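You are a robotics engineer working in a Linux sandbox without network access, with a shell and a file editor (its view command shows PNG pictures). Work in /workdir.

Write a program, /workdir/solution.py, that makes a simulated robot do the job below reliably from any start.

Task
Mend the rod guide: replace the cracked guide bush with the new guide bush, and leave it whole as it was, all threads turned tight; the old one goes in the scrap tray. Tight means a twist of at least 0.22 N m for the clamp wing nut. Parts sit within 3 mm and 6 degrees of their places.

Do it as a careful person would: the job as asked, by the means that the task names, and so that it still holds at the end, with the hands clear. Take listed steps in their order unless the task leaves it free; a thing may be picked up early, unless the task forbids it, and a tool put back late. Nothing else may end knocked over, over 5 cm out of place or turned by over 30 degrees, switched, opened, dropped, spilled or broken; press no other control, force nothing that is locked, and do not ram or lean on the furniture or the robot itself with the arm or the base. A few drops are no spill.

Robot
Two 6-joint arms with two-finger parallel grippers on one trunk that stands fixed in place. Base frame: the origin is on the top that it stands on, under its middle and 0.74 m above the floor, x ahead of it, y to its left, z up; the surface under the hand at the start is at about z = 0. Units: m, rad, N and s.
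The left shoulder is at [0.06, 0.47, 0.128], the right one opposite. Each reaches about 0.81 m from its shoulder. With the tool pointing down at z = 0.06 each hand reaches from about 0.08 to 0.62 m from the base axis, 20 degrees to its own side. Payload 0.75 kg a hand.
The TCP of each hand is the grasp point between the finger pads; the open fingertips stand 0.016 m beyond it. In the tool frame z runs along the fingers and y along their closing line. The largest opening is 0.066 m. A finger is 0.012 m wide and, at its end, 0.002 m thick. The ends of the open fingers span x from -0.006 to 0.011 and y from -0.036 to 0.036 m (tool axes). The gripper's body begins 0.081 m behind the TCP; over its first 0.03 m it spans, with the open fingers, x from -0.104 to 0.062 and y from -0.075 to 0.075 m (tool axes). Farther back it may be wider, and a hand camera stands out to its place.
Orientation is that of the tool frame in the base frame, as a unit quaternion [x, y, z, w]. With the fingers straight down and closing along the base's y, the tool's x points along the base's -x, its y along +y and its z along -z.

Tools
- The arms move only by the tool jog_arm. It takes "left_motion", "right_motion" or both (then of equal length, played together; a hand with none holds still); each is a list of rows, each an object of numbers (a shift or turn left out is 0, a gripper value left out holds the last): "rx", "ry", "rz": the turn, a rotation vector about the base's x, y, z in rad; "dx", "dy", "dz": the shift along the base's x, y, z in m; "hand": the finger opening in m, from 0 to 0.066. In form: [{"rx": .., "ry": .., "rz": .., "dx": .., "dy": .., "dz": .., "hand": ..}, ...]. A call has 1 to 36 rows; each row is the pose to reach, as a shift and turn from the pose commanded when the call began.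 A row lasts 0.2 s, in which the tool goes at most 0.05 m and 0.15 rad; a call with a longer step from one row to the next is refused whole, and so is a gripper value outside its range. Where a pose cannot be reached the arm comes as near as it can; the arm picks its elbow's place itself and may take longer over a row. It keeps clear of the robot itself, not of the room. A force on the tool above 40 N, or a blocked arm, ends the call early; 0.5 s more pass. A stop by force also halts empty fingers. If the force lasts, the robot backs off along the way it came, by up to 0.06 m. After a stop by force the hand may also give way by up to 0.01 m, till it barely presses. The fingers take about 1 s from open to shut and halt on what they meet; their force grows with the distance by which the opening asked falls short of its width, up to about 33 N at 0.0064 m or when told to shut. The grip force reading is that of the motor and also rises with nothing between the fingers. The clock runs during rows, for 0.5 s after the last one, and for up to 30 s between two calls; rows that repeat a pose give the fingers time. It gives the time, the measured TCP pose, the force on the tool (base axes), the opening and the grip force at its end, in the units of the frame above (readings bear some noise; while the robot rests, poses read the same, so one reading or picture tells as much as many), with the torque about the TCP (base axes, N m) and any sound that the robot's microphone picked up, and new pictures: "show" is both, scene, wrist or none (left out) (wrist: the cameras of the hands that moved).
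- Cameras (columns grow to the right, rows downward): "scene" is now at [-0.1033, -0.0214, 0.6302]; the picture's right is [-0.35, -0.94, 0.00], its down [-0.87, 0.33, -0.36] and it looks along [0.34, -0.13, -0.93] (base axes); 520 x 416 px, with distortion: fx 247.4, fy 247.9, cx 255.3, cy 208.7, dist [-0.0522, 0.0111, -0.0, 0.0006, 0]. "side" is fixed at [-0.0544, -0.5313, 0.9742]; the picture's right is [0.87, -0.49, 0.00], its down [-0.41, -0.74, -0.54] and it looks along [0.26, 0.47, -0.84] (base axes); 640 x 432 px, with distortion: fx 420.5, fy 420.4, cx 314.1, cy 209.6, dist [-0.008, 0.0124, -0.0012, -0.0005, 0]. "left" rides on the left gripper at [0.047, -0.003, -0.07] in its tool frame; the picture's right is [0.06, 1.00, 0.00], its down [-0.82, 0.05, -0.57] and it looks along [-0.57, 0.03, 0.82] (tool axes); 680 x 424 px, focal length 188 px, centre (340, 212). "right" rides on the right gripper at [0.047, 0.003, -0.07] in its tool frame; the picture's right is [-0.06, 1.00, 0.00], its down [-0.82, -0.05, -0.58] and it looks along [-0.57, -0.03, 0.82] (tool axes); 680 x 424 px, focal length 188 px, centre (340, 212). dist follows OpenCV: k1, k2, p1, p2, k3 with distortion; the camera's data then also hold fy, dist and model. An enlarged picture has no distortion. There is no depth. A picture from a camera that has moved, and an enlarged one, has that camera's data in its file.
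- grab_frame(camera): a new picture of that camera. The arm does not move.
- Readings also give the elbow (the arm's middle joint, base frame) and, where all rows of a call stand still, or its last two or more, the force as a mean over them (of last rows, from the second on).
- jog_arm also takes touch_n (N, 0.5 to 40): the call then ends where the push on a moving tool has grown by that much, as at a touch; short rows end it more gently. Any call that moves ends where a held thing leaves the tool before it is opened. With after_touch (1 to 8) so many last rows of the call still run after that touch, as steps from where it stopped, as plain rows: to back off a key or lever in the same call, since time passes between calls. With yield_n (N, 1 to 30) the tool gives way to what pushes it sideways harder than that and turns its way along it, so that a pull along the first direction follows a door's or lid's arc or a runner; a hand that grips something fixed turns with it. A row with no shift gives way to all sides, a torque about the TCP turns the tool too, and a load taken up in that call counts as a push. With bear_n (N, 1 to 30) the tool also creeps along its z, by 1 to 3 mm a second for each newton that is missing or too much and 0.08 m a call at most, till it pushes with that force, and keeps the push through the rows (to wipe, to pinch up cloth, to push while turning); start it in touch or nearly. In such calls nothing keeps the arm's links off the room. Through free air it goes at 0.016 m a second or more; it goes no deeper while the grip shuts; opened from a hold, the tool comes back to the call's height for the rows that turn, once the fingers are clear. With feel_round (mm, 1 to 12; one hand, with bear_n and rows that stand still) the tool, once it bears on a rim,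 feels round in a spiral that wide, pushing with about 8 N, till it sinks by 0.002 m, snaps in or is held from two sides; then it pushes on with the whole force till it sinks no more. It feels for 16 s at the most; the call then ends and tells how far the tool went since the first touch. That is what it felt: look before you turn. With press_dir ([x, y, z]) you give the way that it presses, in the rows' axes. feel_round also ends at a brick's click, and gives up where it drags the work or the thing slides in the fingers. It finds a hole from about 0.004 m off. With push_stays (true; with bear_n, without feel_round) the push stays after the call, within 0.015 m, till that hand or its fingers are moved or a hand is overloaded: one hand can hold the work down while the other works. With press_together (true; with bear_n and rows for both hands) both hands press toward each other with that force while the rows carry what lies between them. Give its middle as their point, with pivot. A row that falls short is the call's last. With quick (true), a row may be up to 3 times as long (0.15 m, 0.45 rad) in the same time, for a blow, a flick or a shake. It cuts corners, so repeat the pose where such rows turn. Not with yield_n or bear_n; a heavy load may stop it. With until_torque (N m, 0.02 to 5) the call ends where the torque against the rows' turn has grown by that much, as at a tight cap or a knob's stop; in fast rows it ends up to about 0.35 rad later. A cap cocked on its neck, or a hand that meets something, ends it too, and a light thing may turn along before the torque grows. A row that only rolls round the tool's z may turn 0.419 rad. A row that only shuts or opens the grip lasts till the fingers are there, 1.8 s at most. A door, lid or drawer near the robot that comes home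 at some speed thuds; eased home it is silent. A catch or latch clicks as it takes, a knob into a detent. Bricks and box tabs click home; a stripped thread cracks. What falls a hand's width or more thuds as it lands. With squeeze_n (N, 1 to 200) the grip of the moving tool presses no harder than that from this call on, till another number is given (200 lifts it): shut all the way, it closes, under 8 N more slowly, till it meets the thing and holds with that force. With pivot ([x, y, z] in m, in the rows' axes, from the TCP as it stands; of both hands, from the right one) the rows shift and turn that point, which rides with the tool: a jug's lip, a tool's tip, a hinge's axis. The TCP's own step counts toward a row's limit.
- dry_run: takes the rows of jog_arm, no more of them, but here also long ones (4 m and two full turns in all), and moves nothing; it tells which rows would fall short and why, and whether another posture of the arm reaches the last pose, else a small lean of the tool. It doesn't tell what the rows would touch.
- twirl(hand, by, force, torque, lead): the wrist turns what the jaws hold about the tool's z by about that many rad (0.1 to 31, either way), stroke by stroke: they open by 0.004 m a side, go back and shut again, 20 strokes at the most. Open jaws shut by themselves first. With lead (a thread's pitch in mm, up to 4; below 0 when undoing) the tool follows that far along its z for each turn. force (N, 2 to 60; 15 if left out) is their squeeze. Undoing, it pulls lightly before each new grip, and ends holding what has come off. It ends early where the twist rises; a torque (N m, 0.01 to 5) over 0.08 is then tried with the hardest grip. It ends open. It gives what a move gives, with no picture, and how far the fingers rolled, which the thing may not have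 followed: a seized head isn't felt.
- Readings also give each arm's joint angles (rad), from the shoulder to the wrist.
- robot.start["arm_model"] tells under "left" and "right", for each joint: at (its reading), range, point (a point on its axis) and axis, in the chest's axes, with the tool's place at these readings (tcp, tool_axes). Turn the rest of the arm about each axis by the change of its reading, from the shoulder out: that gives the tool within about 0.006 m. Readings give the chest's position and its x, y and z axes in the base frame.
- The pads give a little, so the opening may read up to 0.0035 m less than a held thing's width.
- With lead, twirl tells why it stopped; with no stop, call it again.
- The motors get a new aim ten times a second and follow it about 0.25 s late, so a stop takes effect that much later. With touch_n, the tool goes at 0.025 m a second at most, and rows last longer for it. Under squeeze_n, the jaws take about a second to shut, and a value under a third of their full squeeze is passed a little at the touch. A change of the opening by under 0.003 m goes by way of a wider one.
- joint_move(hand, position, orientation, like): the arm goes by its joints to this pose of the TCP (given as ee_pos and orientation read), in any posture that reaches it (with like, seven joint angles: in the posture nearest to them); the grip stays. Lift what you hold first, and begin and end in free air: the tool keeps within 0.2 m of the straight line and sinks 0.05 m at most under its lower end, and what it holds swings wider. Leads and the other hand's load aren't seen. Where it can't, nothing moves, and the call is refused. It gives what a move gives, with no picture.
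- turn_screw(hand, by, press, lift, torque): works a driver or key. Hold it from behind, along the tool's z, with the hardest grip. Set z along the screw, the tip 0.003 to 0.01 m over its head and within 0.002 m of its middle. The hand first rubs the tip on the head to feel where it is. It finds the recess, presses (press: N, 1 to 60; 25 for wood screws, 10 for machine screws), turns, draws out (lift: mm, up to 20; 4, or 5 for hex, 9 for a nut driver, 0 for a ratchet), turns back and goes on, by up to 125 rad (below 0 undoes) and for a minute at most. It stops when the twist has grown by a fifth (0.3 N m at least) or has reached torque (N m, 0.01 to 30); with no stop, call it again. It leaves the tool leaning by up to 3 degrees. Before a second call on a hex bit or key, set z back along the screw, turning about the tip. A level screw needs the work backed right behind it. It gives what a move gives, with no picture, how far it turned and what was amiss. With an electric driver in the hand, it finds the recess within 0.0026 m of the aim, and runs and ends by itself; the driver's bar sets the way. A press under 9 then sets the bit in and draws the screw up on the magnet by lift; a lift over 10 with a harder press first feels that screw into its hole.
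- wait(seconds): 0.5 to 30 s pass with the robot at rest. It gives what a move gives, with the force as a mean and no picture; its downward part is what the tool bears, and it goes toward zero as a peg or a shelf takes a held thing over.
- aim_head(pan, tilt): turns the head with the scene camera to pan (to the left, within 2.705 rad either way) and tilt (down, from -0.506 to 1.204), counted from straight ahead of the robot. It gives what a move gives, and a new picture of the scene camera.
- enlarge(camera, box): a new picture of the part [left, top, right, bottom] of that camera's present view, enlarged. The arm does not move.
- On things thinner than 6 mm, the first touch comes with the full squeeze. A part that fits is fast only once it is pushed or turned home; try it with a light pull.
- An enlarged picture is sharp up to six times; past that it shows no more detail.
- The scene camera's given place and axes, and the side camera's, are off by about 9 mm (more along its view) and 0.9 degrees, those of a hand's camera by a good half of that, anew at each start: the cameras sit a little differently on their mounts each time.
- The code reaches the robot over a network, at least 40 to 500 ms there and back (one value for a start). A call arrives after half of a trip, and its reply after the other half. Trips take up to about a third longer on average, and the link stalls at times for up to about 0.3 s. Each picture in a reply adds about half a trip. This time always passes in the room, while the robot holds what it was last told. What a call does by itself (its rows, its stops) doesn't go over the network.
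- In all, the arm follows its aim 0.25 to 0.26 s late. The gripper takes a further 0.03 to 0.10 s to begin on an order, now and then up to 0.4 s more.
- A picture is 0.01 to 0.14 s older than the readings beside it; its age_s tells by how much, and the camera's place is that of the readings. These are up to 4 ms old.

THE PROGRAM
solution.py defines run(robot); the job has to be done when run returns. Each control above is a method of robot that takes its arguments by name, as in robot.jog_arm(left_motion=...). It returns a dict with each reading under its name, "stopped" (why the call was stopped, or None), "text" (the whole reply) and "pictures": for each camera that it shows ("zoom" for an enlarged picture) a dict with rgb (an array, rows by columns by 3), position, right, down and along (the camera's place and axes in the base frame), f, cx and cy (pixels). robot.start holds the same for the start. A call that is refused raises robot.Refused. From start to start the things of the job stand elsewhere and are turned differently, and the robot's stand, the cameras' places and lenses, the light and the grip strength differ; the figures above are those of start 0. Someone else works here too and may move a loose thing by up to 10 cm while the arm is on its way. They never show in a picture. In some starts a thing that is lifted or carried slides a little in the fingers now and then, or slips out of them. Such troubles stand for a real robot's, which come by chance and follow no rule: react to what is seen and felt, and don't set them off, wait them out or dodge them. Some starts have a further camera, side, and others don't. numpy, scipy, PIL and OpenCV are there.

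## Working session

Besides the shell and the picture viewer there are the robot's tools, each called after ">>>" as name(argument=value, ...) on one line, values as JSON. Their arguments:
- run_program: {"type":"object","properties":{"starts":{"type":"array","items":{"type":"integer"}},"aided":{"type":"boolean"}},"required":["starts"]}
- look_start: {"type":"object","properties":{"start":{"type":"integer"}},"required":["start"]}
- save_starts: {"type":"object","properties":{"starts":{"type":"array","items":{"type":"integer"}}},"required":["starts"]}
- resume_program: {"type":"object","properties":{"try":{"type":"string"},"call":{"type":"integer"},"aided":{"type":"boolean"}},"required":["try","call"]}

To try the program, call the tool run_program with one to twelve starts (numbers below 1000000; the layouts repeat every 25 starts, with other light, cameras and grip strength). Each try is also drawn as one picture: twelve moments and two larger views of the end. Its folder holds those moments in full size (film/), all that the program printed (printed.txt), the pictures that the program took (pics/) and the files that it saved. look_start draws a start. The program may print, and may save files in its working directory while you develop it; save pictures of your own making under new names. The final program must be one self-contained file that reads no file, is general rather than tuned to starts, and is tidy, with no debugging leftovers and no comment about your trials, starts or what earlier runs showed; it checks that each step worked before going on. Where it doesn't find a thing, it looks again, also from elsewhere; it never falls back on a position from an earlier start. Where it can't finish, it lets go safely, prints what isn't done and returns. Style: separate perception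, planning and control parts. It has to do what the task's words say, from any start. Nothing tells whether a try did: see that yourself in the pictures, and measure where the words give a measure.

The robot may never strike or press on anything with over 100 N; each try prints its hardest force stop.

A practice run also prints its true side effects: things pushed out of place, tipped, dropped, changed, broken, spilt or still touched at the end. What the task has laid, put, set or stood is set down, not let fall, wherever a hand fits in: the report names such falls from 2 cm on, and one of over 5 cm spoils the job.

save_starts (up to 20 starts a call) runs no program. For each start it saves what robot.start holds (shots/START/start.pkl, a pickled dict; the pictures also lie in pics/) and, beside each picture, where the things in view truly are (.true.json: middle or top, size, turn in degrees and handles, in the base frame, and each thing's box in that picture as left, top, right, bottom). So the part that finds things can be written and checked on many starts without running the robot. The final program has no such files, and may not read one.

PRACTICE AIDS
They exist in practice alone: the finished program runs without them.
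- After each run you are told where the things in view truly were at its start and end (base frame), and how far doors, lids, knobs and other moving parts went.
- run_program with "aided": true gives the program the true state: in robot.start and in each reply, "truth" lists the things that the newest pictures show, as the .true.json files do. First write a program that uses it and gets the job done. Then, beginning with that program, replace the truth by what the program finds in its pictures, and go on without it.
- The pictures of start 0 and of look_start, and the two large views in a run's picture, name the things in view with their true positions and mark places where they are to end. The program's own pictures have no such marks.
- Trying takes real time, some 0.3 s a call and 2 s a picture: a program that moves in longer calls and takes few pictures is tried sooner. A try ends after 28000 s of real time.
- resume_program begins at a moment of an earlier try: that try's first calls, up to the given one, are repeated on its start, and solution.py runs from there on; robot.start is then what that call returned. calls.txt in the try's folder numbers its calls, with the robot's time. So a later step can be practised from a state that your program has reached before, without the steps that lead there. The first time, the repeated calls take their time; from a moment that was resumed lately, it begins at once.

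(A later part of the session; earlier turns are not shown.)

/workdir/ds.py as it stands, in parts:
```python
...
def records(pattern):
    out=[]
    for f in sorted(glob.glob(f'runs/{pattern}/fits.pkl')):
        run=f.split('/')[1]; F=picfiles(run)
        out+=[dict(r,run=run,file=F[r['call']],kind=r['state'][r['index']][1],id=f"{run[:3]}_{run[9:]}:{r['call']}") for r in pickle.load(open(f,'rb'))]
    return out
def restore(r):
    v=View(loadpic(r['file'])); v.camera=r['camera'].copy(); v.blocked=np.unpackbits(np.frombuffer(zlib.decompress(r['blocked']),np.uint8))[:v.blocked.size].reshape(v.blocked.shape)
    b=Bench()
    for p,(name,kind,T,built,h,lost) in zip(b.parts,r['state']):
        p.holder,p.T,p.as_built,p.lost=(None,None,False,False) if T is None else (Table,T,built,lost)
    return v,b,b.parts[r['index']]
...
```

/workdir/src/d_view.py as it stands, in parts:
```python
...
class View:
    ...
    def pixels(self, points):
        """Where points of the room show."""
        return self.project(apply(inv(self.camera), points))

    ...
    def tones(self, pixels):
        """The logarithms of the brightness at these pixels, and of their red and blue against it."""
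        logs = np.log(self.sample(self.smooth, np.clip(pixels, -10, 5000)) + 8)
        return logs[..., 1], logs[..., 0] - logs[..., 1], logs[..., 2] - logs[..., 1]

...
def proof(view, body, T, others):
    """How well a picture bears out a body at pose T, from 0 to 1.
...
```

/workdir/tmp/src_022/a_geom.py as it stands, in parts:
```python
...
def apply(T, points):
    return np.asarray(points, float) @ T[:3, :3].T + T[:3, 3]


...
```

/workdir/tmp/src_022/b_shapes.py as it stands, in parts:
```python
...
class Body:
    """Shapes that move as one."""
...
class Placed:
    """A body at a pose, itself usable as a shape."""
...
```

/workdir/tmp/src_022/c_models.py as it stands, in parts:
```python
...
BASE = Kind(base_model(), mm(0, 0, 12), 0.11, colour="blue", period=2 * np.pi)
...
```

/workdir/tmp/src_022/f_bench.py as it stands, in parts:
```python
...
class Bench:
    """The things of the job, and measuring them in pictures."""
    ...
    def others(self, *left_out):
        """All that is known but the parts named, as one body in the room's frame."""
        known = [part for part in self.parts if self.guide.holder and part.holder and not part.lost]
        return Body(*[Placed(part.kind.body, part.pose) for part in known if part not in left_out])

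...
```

```bash
cd /workdir && cat src/n_job.py src/z_main.py dev_common.py offline.py
```

```text
# ----------------------------------------------------------------------------
# The job
# ----------------------------------------------------------------------------

def seated(part, place, axis):
    """Whether a part lies at this pose in its holder's frame, with this axis of its own in line."""
    off, middle = inv(place) @ part.T, part.kind.middle
    shift, askew = apply(off, middle) - middle, norm(np.cross(off[:3, :3] @ axis, axis))
    return norm(shift[:2]) < 2.8 * MM and abs(shift[2]) < 4.5 * MM and askew < 5 * DEG


class Job(Threading):
    """The steps. Each can be begun again after a trouble, and goes on from how things then are."""

    ROD_PULL = 0.075
    TRIES = 6

    def steps(self):
        return [("find the things", self.prepare),
                ("take the first wing nut off", lambda: self.take_nut_off(0)),
                ("take the second wing nut off", lambda: self.take_nut_off(1)),
                ("take the clamp off", self.take_clamp_off),
                ("draw the rod back", lambda: self.slide_rod(self.ROD_PULL, 5 * MM)),
                ("put the cracked bush in the tray", self.scrap_old_bush),
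                ("fit the new bush", self.fit_new_bush),
                ("push the rod home", lambda: self.slide_rod(0.0, 1.2 * MM)),
                ("put the clamp on", self.put_clamp_on),
                ("screw the first wing nut tight", lambda: self.put_nut_on(0)),
                ("screw the second wing nut tight", lambda: self.put_nut_on(1)),
                ("stand clear", self.free_hands)]

    def prepare(self):
        for hand in (self.left, self.right):
            self.park(hand)
            if not (hand.calibrate() or hand.calibrate()):
                raise Trouble(f"the {hand.side} camera does not show its fingers clearly")
        for part in (self.bench.guide, self.bench.tray, self.bench.new_bush):
            self.survey(part)
        self.take_bearings(self.right)

    def hand_for(self, part, places):
        return self.able_hands(part, [self.bench.guide.pose @ place for place in places])[0]

    def nut_places(self, index):
        """The poses at which a nut's thread begins."""
        return [flat_pose(*STUDS[index][:2], CLAMP_TOP + self.THREAD, k * np.pi / 4) for k in range(8)]

    def take_nut_off(self, index):
        nut = self.bench.nuts[index]
        hand = self.hand_for(nut, self.nut_places(index))
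        if nut.holder is self.bench.guide:
            self.unscrew(hand, nut, STUDS[index])
        self.put_aside(self.fetch(nut), nut, hand)

    def take_clamp_off(self):
        clamp = self.bench.clamp
        self.put_aside(self.fetch(clamp), clamp, self.hand_for(clamp, [pose(SADDLE)]))

    def slide_rod(self, to, within):
        hand, rod, guide = self.right, self.bench.rod, self.bench.guide
        self.use(hand)
        for _ in range(4):
            self.seize(hand, rod, [guide.pose @ pose((to, 0, ROD_HEIGHT))])
            for _ in range(10):
                at = (inv(guide.pose) @ rod.pose)[0, 3]
                if abs(to - at) < within / 2:
                    break
                goal = guide.pose @ pose((at + np.clip(to - at, -0.02, 0.02), 0, ROD_HEIGHT)) @ inv(rod.T)
                self.look(hand, hand.go(goal, speed=0.008, free=False, show="wrist"))
                note("rod", mmdeg(difference(guide.pose, rod.pose)), ft(hand))
            self.let_go(hand, rod, guide, True)
            note("rod at", mmdeg(difference(np.eye(4), rod.T)))
            if abs(rod.T[0, 3] - to) < within:
                return
        raise Trouble("the rod does not slide")

    def scrapped(self):
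        bush = self.bench.old_bush
        at = apply(inv(self.bench.tray.pose), bush.middle)
        return bush.holder is Table and np.abs(at[:2]).max() < 0.05 and at[2] < 0.035

    def scrap_old_bush(self):
        bush, tray = self.bench.old_bush, self.bench.tray
        if self.scrapped():
            return
        hand = self.fetch(bush, [raised(tray.pose, BUSH_RADIUS)], anyhow=True)
        for _ in range(3):
            before = tray.middle
            places = [raised(tray.pose, TRAY_FLOOR) @ resting_as_held(bush, k * np.pi / 2) for k in range(4)]
            place = places[self.room.easiest(hand, [[P @ inv(bush.T)] for P in places])]
            view = self.look(hand, self.travel(hand, raised(place, 0.09) @ inv(bush.T), show="wrist"), False)
            if not self.bench.measure(view, tray, spread_of(6, 4, 1, 3)):
                raise Trouble("the scrap tray is not where it was", tray)
            if norm((tray.middle - before)[:2]) < 0.012:
                break
        self.lower(hand, bush, place)
        self.let_go(hand, bush, Table, False)
        if not self.scrapped():
            raise Trouble("the cracked bush is not in the tray")

    def fit(self, part, places, mouth):
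        hand = self.fetch(part, [self.bench.guide.pose @ place for place in places])
        self.insert(hand, part, places, mouth)

    def fit_new_bush(self):
        bush = self.bench.new_bush
        self.fit(bush, [flat_pose(*SADDLE, yaw) for yaw in (0, np.pi)], 0.016)
        if not seated(bush, pose(SADDLE), X):
            raise Trouble("the new bush does not sit in the saddle")

    def put_clamp_on(self):
        clamp = self.bench.clamp
        self.fit(clamp, [pose(SADDLE)], STUD_TOP - SADDLE[2])
        if not seated(clamp, pose(SADDLE), Y):
            raise Trouble("the clamp does not sit on the saddle")

    def put_nut_on(self, index):
        nut, places, start = self.bench.nuts[index], self.nut_places(index), CLAMP_TOP + self.THREAD
        if nut.holder is not self.bench.guide or nut.T[2, 3] > start + 2 * MM:
            self.fit(nut, places, STUD_TOP - start)
        self.screw_down(self.hand_for(nut, places), nut, STUDS[index])

    def free_hands(self):
        """Lets go of what is fixed, takes note of what has been lost, and parks the hands."""
        for hand in (self.left, self.right):
            part = self.load(hand)
            if part is self.bench.rod:
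                part.put(self.bench.guide)
            elif part:
                hand.grip(0.0)
                if hand.opening < part.grasp.width - 4.5 * MM:
                    part.put(Table, raised(part.pose, 0.015 - part.middle[2]))
                    part.lost = True
            if not self.load(hand):
                hand.grip(max(hand.opening, 0.044))
            self.park(hand)

    def regroup(self, missing):
        """After a trouble: finds the guide again, and then whatever is not where it was thought to be."""
        bench = self.bench
        self.free_hands()
        self.head.pans.rotate()
        if bench.guide.holder is None:
            return
        if missing is bench.guide:
            self.survey(missing)
        view = self.take_bearings(self.right)
        if missing is bench.tray:
            self.survey(missing)
        elif missing is bench.rod:
            bench.measure(view, missing, spread_of(25, 1, 1, 1))
        elif missing and missing.kind.tumbles and missing.holder in (Table, bench.guide):
            missing.lost = True
        for part in bench.parts:
            if part.lost:
                self.locate(part)

    def attempt(self, step):
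        trouble = None
        for _ in range(self.TRIES):
            try:
                if trouble:
                    self.regroup(trouble.missing)
                return step()
            except Trouble as new_trouble:
                trouble = new_trouble
                note("TROUBLE", trouble)
        raise trouble

    def give_up(self):
        """Sets down what is held and stands clear, as far as that can still be done."""
        for action in (self.free_hands, lambda: self.unload(self.left), lambda: self.unload(self.right), self.free_hands):
            try:
                action()
            except Trouble as trouble:
                print(f"While standing clear: {trouble}.")

    def unload(self, hand):
        if self.load(hand):
            self.put_aside(hand, self.load(hand), hand)


def run(robot):
    job = Job(Link(robot))
    steps = job.steps()
    for index, (_, step) in enumerate(steps):
        try:
            job.attempt(step)
        except Trouble as trouble:
            job.give_up()
            print(f"Stopped, because {trouble}. Not done: {'; '.join(name for name, _ in steps[index:])}.")
            return
    print("The rod guide has its new bush, both wing nuts are tight, and the cracked bush is in the tray.")

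import pickle, time
np.set_printoptions(linewidth=200, suppress=True)
class Rec:
    def __init__(s, robot):
        s._r=robot; s.start=robot.start; s.Refused=robot.Refused; s.log=[('start',{},robot.start)]; REC[0]=s
    def __getattr__(s, name):
        f=getattr(s._r,name)
        def call(**k):
            r=f(**k); s.log.append((name,k,{**r,'pictures':{c:{a:(b if a!='rgb' else None) for a,b in p.items()} for c,p in r.get('pictures',{}).items()}})); return r
        return call
    def save(s):
        import zlib
        pickle.dump(s.log,open('log.pkl','wb')); pickle.dump(KEPT,open('fits.pkl','wb'))
def mmdeg(d): return np.round(np.r_[np.asarray(d)[:3]*1e3,np.asarray(d)[3:]/DEG],2)
def truth(r,name): return [t for t in r['truth'] if t['name']==name]
LOGF=open('log.txt','w')
def say(*a): print(*a,file=LOGF,flush=True)
def err(h,goal):
    T=h.pose; return mmdeg(np.r_[apply(T,Z*FINGER_END)-apply(goal,Z*FINGER_END),turn_vector(T@inv(goal))])
def ft(h): return h.arm.reading('contact_force'),h.arm.reading('torque'),h.opening,h.arm.reading('gripper_force')
PICS=True; COUNT=[0]
KEPT=[]
def keep_record(n,a,pic,keep):
    b,part,extra=keep; v=pic[0]; KN={id(globals()[k]):k for k in('BASE','TRAY','ROD','BUSH','OLD_BUSH','CLAMP','NUT')}
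    state=[(p.name,KN[id(p.kind)],p.pose if p.holder and (p.holder is not b.guide or b.guide.holder) else None,p.as_built,type(p.holder).__name__,p.lost) for p in b.parts]
    KEPT.append(dict(call=n,what=a[0],camera=v.camera.copy(),blocked=zlib.compress(np.packbits(v.blocked>0).tobytes()),state=state,index=b.parts.index(part),extra=extra,
        T=pic[2].T,share=pic[2].share,count=pic[2].count,truth=REC[0].log[-1][2].get('truth')))
def note(*a,pic=None,keep=None):
    n=len(REC[0].log)-1+BASECALL[0]
    say(n,*[str(x).replace('array','') if not isinstance(x,np.ndarray) else '['+' '.join(f'{v:g}' for v in np.round(x,2))+']' for x in a])
    if keep: keep_record(n,a,pic,keep)
    if pic and PICS:
        v,b,fit,o=pic; COUNT[0]+=1; T=inv(v.camera)@fit.T
        im=v.rgb.copy(); ol=Outline(v,b,T,[Placed(o,inv(fit.T))],3.0)
        if len(ol.points):
            for x,y in np.round(ol.at(T)[0]).astype(int): im[max(y,0):y+1,max(x,0):x+1]=(0,255,0)
        cv2.imwrite(f'f{n:03d}_{COUNT[0]}.jpg',im[...,::-1],[1,92])
REC=[None]; BASECALL=[0]
def freeze(job):
    import copy
    names={id(Table):'table',id(job.bench.guide):'guide',id(job.left):'left',id(job.right):'right',id(None):None}
    d={'parts':[{**{k:v for k,v in vars(p).items() if k not in('kind','grasp')},'holder':names[id(p.holder)]} for p in job.bench.parts]}
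    for h in (job.left,job.right):
        d[h.side]=({k:v for k,v in vars(h.arm).items() if k not in('link','chain')},{k:v for k,v in vars(h.bearings).items() if k!='chain'},h.mount)
    d['room']={k:(v.astype(np.float16) if v.dtype!=bool else v) for k,v in vars(job.room).items() if k!='bench'}
    d['call']=len(REC[0].log)-1+BASECALL[0]; d['start']={k:v for k,v in START[0].items() if k not in('pictures','truth')}
    return copy.deepcopy(d)
def thaw(d,job):
    b=job.bench; H={'table':Table,'guide':b.guide,'left':job.left,'right':job.right,None:None}
    for p,v in zip(b.parts,d['parts']): vars(p).update(v); p.holder=H[v['holder']]
    for h in (job.left,job.right):
        a,be,h.mount=d[h.side]; vars(h.arm).update(a); vars(h.bearings).update(be)
    vars(job.room).update({k:(v.astype(float) if v.dtype!=bool else v) for k,v in d['room'].items()}); BASECALL[0]=d['call']
START=[None]
def begin(robot):
    robot=Rec(robot); d=pickle.loads(zlib.decompress(base64.b64decode(BLOB))) if BLOB else None
    now=robot.start
    if d:
        pics={s:robot._r.grab_frame(camera=s)['pictures'][s] for s in('left','right')}
        robot.start={**d['start'],**{k:v for k,v in now.items() if k not in('truth','arm_model')},'pictures':pics}
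    START[0]=d['start'] if d else now
    link=Link(robot); job=Job(link)
    if d: thaw(d,job); BASECALL[0]+=2
    return robot,link,job,d['next'] if d else 0
def truthline(link,job):
    G=job.bench.guide.pose; tr=link.readings.get('truth',[]); g=[t for t in tr if t['name']=='rod guide']
    if g: G=flat_pose(*g[0]['centre'][:2],0,g[0]['yaw']*DEG)
    return [(t['name'][:9],*np.round(apply(inv(G),t['centre'])*1e3).astype(int).tolist(),round(wrap(t['yaw']*DEG-heading(G[:3,0]))/DEG),t['tilt']) for t in tr if 'tilt' in t and any(w in t['name'] for w in('bush','shift','nut'))]
"""a Job with no robot behind it, placed by the truth of a saved start"""
from lib import *
np.set_printoptions(linewidth=200,suppress=True,precision=2)
def things(k): return [t for f in sorted(glob.glob(f'shots/{k}/pics/*.true.json')) for t in (lambda j:j if isinstance(j,list) else j['things'])(json.load(open(f)))]
def make(k):
    class R: start=pickle.load(open(f'shots/{k}/start.pkl','rb')); Refused=ValueError
    job=Job(Link(R)); b=job.bench; tr=things(k)
    def T(w,z=None):
        t=[t for t in tr if t['name']==w and 'centre' in t][0]; return flat_pose(*t['centre'][:2],t['centre'][2] if z is None else z,t['yaw']*DEG)
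    b.guide.put(Table,T('rod guide',0)); b.tray.put(Table,T('scrap tray',0)); b.new_bush.put(Table,T('new guide bush'))
    job.room.chart(View(R.start['pictures']['scene']))
    def place(hand,P):
        q=hand.joints_for(P); full=np.zeros(7); full[hand.chain.used]=q; W=hand.chain.tool_pose(q)
        hand.link.readings.update({f'{hand.side}_joint angles':full,f'{hand.side}_ee_pos':W[:3,3],f'{hand.side}_orientation':Rotation.from_matrix(W[:3,:3]).as_quat()})
    return job,place
```

```bash
cd /workdir && cat ds.py lib.py && cat tmp/s1.py tmp/s5.py && ls tmp/*.pkl && cat tl.sh hist.py
```

```text
from lib import *
import zlib,os,functools
np.set_printoptions(linewidth=200,suppress=True,precision=2)
WORD={'NUT':'nut','CLAMP':'bush clamp','BUSH':'new guide','OLD_BUSH':'cracked','TRAY':'tray','ROD':'shift','BASE':'rod guide'}
@functools.cache
def picfiles(run):
    L=pickle.load(open(f'runs/{run}/log.pkl','rb')); files=[f for f in sorted(glob.glob(f'runs/{run}/pics/*.png')) if not os.path.basename(f).startswith('000_')]
    out={}; k=0
    for i,(n,a,r) in enumerate(L[1:],1):
        for c in r.get('pictures',{}): assert files[k].endswith(c+'.png'); out[i]=files[k]; k+=1
    return out
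def records(pattern):
    out=[]
    for f in sorted(glob.glob(f'runs/{pattern}/fits.pkl')):
        run=f.split('/')[1]; F=picfiles(run)
        out+=[dict(r,run=run,file=F[r['call']],kind=r['state'][r['index']][1],id=f"{run[:3]}_{run[9:]}:{r['call']}") for r in pickle.load(open(f,'rb'))]
    return out
def restore(r):
    v=View(loadpic(r['file'])); v.camera=r['camera'].copy(); v.blocked=np.unpackbits(np.frombuffer(zlib.decompress(r['blocked']),np.uint8))[:v.blocked.size].reshape(v.blocked.shape)
    b=Bench()
    for p,(name,kind,T,built,h,lost) in zip(b.parts,r['state']):
        p.holder,p.T,p.as_built,p.lost=(None,None,False,False) if T is None else (Table,T,built,lost)
    return v,b,b.parts[r['index']]
def trues(r):
    """true middles (in the program's frame) and tilts of things of the record's kind"""
    tr=r['truth'] or []; g=[t for t in tr if t['name']=='rod guide']; G=r['state'][0][2]
    if not g or G is None: g=[t for t in start_truth(r['run']) if t['name']=='rod guide']
    F=np.eye(4) if G is None else G@inv(flat_pose(*g[0]['centre'][:2],0,g[0]['yaw']*DEG))
    return [(apply(F,t['centre']),t['tilt']) for t in tr if WORD[r['kind']] in t['name'] and 'tilt' in t]
@functools.cache
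def start_truth(run): return pickle.load(open(f'runs/{run}/log.pkl','rb'))[0][2]['truth']
def overlay(v,body,T,others=Body(),col=(0,255,0),im=None):
    im=v.rgb.copy() if im is None else im; C=inv(v.camera)@T; ol=Outline(v,body,C,[Placed(others,inv(T))],3.0)
    if len(ol.points):
        for x,y in np.round(ol.at(C)[0]).astype(int): im[max(y,0):y+2,max(x,0):x+2]=col
    return im
def sheet(ims,out,cols=3,scale=.8,labels=None):
    ims=[cv2.resize(cv2.copyMakeBorder(i,0,max(0,424-i.shape[0]),0,max(0,680-i.shape[1]),0)[:424,:680],None,fx=scale,fy=scale,interpolation=cv2.INTER_AREA) for i in ims]
    for i,l in zip(ims,labels or []): cv2.putText(i,str(l),(3,12),0,.45,(255,255,0),1)
    ims+=[ims[0]*0]*(-len(ims)%cols)
    cv2.imwrite(out,np.vstack([np.hstack(ims[i:i+cols]) for i in range(0,len(ims),cols)])[...,::-1])
import glob, pickle, json
exec(''.join(open(f).read() for f in sorted(glob.glob('/workdir/src/[a-y]_*.py'))))
from PIL import Image
def note(*a,**k): pass
def mmdeg(d): return np.round(np.r_[np.asarray(d)[:3]*1e3,np.asarray(d)[3:]/DEG],2)
def loadpic(path):
    d=json.load(open(path.replace('.png','.json')))
    d={k:(np.array(v) if isinstance(v,list) else v) for k,v in d.items()}
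    d['rgb']=np.array(Image.open(path).convert('RGB'))
    return d
from ds import *
R=[r for r in records('019_*')+records('022_*') if r['what']=='search' and r['kind'] in('NUT','CLAMP','BUSH','OLD_BUSH') and r['call']>20]
pos=[];neg=[]
for r in R:
    v,b,p=restore(r); px=v.pixels(r['extra']); s=v.scale(r['extra'])
    hit=[(c,t) for c,t in trues(r) if norm(v.pixels(c)-px)/s<0.006+0.6*p.kind.radius]
    r['hit']=hit; (pos if hit else neg).append(r)
    if hit: print(r['id'],r['kind'],round(r['share'],2),r['count'],'true tilt',hit[0][1],'z',round(hit[0][0][2]*1e3),'fit tilt',round(np.degrees(np.arccos(r['T'][2,2]))),np.round((apply(r['T'],p.kind.middle)-hit[0][0])*1e3))
print(len(pos),len(neg)); pickle.dump((pos,neg),open('tmp/searchset.pkl','wb'))
top=sorted([r for r in neg if r['count']>=60],key=lambda r:-r['share'])[:20]
ims=[]
for r in top: v,b,p=restore(r); ims.append(overlay(v,p.kind.body,r['T'],b.others(p)))
sheet(ims,'tmp/m.png',5,.4,[f"{r['id']} {r['kind']} {r['share']:.2f} {r['count']}" for r in top])
from ds import *
O=pickle.load(open('tmp/feats.pkl','rb')); pos,neg=pickle.load(open('tmp/searchset.pkl','rb')); R=pos+neg; S=[]
for r,o in zip(R,O):
    v,b,p=restore(r); S.append(proof(v,p.kind.body,r['T'],b.others(p)))
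    if 'BUSH' in o[1] and o[2]==1:
        px=v.pixels(apply(r['T'],p.kind.points*.75))[None]; _,red,blue=v.tones(px); print(o[0],o[1],round(COLOURS['yellow'](red,blue).mean(),2),np.median(red).round(2),np.median(blue).round(2),end=' | ')
S=np.array(S); print()
for kinds in (('NUT',),('CLAMP',),('BUSH','OLD_BUSH')):
    P=np.array([o[1] in kinds and o[2]==1 and not('_59' in o[0] and o[1]=='NUT') for o in O]); N=np.array([o[1] in kinds and o[2]==0 for o in O])
    print('  ',kinds[0],'pos',np.sort(S[P])[:12],'neg',np.sort(S[N])[::-1][:10])
sel=[i for i in np.argsort(-S) if O[i][2]==0][:10]; ims=[]
for i in sel: r=R[i]; v,b,p=restore(r); ims.append(overlay(v,p.kind.body,r['T'],b.others(p)))
sheet(ims,'tmp/m.png',5,.42,[f"{O[i][0]} {O[i][1]} {S[i]:.2f} z{O[i][3]*1e3:.0f}" for i in sel])
tmp/bundle.pkl
tmp/feats.pkl
tmp/finger.pkl
tmp/he.pkl
tmp/searchset.pkl
#!/bin/bash
# tl.sh rundir from to  -> log lines by call number
grep -v -e '  arm ' -e '  fed ' $1/log.txt | awk -v a=${2:-0} -v b=${3:-99999} '$1>=a && $1<=b' | cut -c1-${W:-170}
"""hist.py rundir word : calls at which the true pose of matching things changed"""
import pickle,sys,numpy as np
L=pickle.load(open(sys.argv[1]+'/log.pkl','rb')); last={}; lo,hi=(int(sys.argv[3]),int(sys.argv[4])) if len(sys.argv)>3 else (0,99999); prev=None
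for i,(n,k,r) in enumerate(L):
    s=sorted((t['name'][:12],tuple(np.round(np.array(t['centre'])*1e3).astype(int).tolist()),t['yaw'],t.get('tilt')) for t in r.get('truth') or [] if sys.argv[2] in t['name'] and 'centre' in t)
    new=[x for x in s if not any(x[0]==y[0] and np.abs(np.subtract(x[1],y[1])).max()<4 and abs((x[3] or 0)-(y[3] or 0))<15 for y in last.get('a',[]))]
    if new:
        last['a']=(last.get('a',[])+new)[-4:]
        if lo<=i<=hi: print(i,n,new)
```

```bash
cd /workdir && cat > tmp/c1.py <<'E'
from ds import *
R=records('019_*')+records('022_*')
for kind,what in (('BASE','search'),('TRAY','search'),('BUSH','search')):
    S=[]
    for r in R:
        if r['kind']==kind and r['what']==what and r['call']<=22:
            v,b,p=restore(r)
            if kind=='BASE':
                body=Body(BASE.body,*[Placed(q.kind.body,q.T) for q in Bench().parts if q.as_built]); o=Body()
            else: body,o=p.kind.body,b.others(p)
            S.append((round(r['share'],2),round(proof(v,body,r['T'],o),2)))
    print(kind,sorted(S))
for kind in ('BUSH','OLD_BUSH','TRAY','NUT','CLAMP'):
    S=[]
    for r in [r for r in R if r['kind']==kind and r['share']>.7][::3 if kind!='NUT' else 25]:
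        v,b,p=restore(r); px=v.pixels(apply(r['T'],p.kind.points*.75))[None]; _,red,blue=v.tones(px); S.append((np.median(red),np.median(blue)))
    S=np.array(S); print(kind,len(S),'red',np.percentile(S[:,0],[0,5,50,95,100]),'blue',np.percentile(S[:,1],[0,5,50,95,100]))
E
python3 tmp/c1.py
```

```text
BASE [(0.81, 0.26), (0.81, 0.49), (0.82, 0.29), (0.83, 0.19), (0.84, 0.13), (0.84, 0.28), (0.86, 0.57), (0.87, 0.15), (0.87, 0.46), (0.88, 0.44), (0.89, 0.09), (0.89, 0.25), (0.9, 0.11), (0.9, 0.22), (0.9, 0.32), (0.91, 0.18), (0.91, 0.19), (0.92, 0.14), (0.92, 0.23), (0.92, 0.25), (0.92, 0.64), (0.93, 0.02), (0.93, 0.16), (0.93, 0.56)]
TRAY [(0.55, 0.34), (0.57, 0.17), (0.57, 0.33), (0.59, 0.31), (0.59, 0.34), (0.63, 0.11), (0.63, 0.21), (0.67, 0.21), (0.7, 0.21), (0.71, 0.36), (0.72, 0.62), (0.74, 0.19), (0.74, 0.34), (0.76, 0.61), (0.81, 0.09), (0.81, 0.26), (0.85, 0.1), (0.85, 0.18), (0.85, 0.26), (0.88, 0.13), (0.89, 0.2), (0.9, 0.51), (0.91, 0.23), (0.92, 0.19), (0.92, 0.29), (0.97, 0.2), (0.98, 0.59)]
BUSH [(0.56, 0.2), (0.59, 0.41), (0.9, 0.75), (0.93, 0.74), (0.96, 0.7), (0.96, 0.72), (0.96, 0.74), (0.97, 0.76), (0.98, 0.73), (0.98, 0.75), (0.98, 0.77), (0.98, 0.81), (0.98, 0.84), (0.99, 0.72), (0.99, 0.75), (0.99, 0.75), (0.99, 0.76), (0.99, 0.77), (0.99, 0.78), (0.99, 0.78), (0.99, 0.78), (1.0, 0.71), (1.0, 0.74), (1.0, 0.77), (1.0, 0.78), (1.0, 0.81)]
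BUSH 56 red [0.12 0.2  0.27 0.4  0.55] blue [-2.08 -1.97 -1.69 -1.3  -1.24]
OLD_BUSH 49 red [0.22 0.27 0.38 0.49 0.68] blue [-1.89 -1.68 -0.41 -0.3  -0.2 ]
TRAY 14 red [0.48 0.51 0.64 0.8  0.81] blue [-0.61 -0.55 -0.44 -0.35 -0.34]
NUT 35 red [-0.01  0.04  0.13  0.3   0.36] blue [-0.97 -0.48 -0.23 -0.13 -0.03]
CLAMP 99 red [-0.31 -0.06  0.02  0.09  0.28] blue [-0.85 -0.17 -0.08  0.02  0.28]
```

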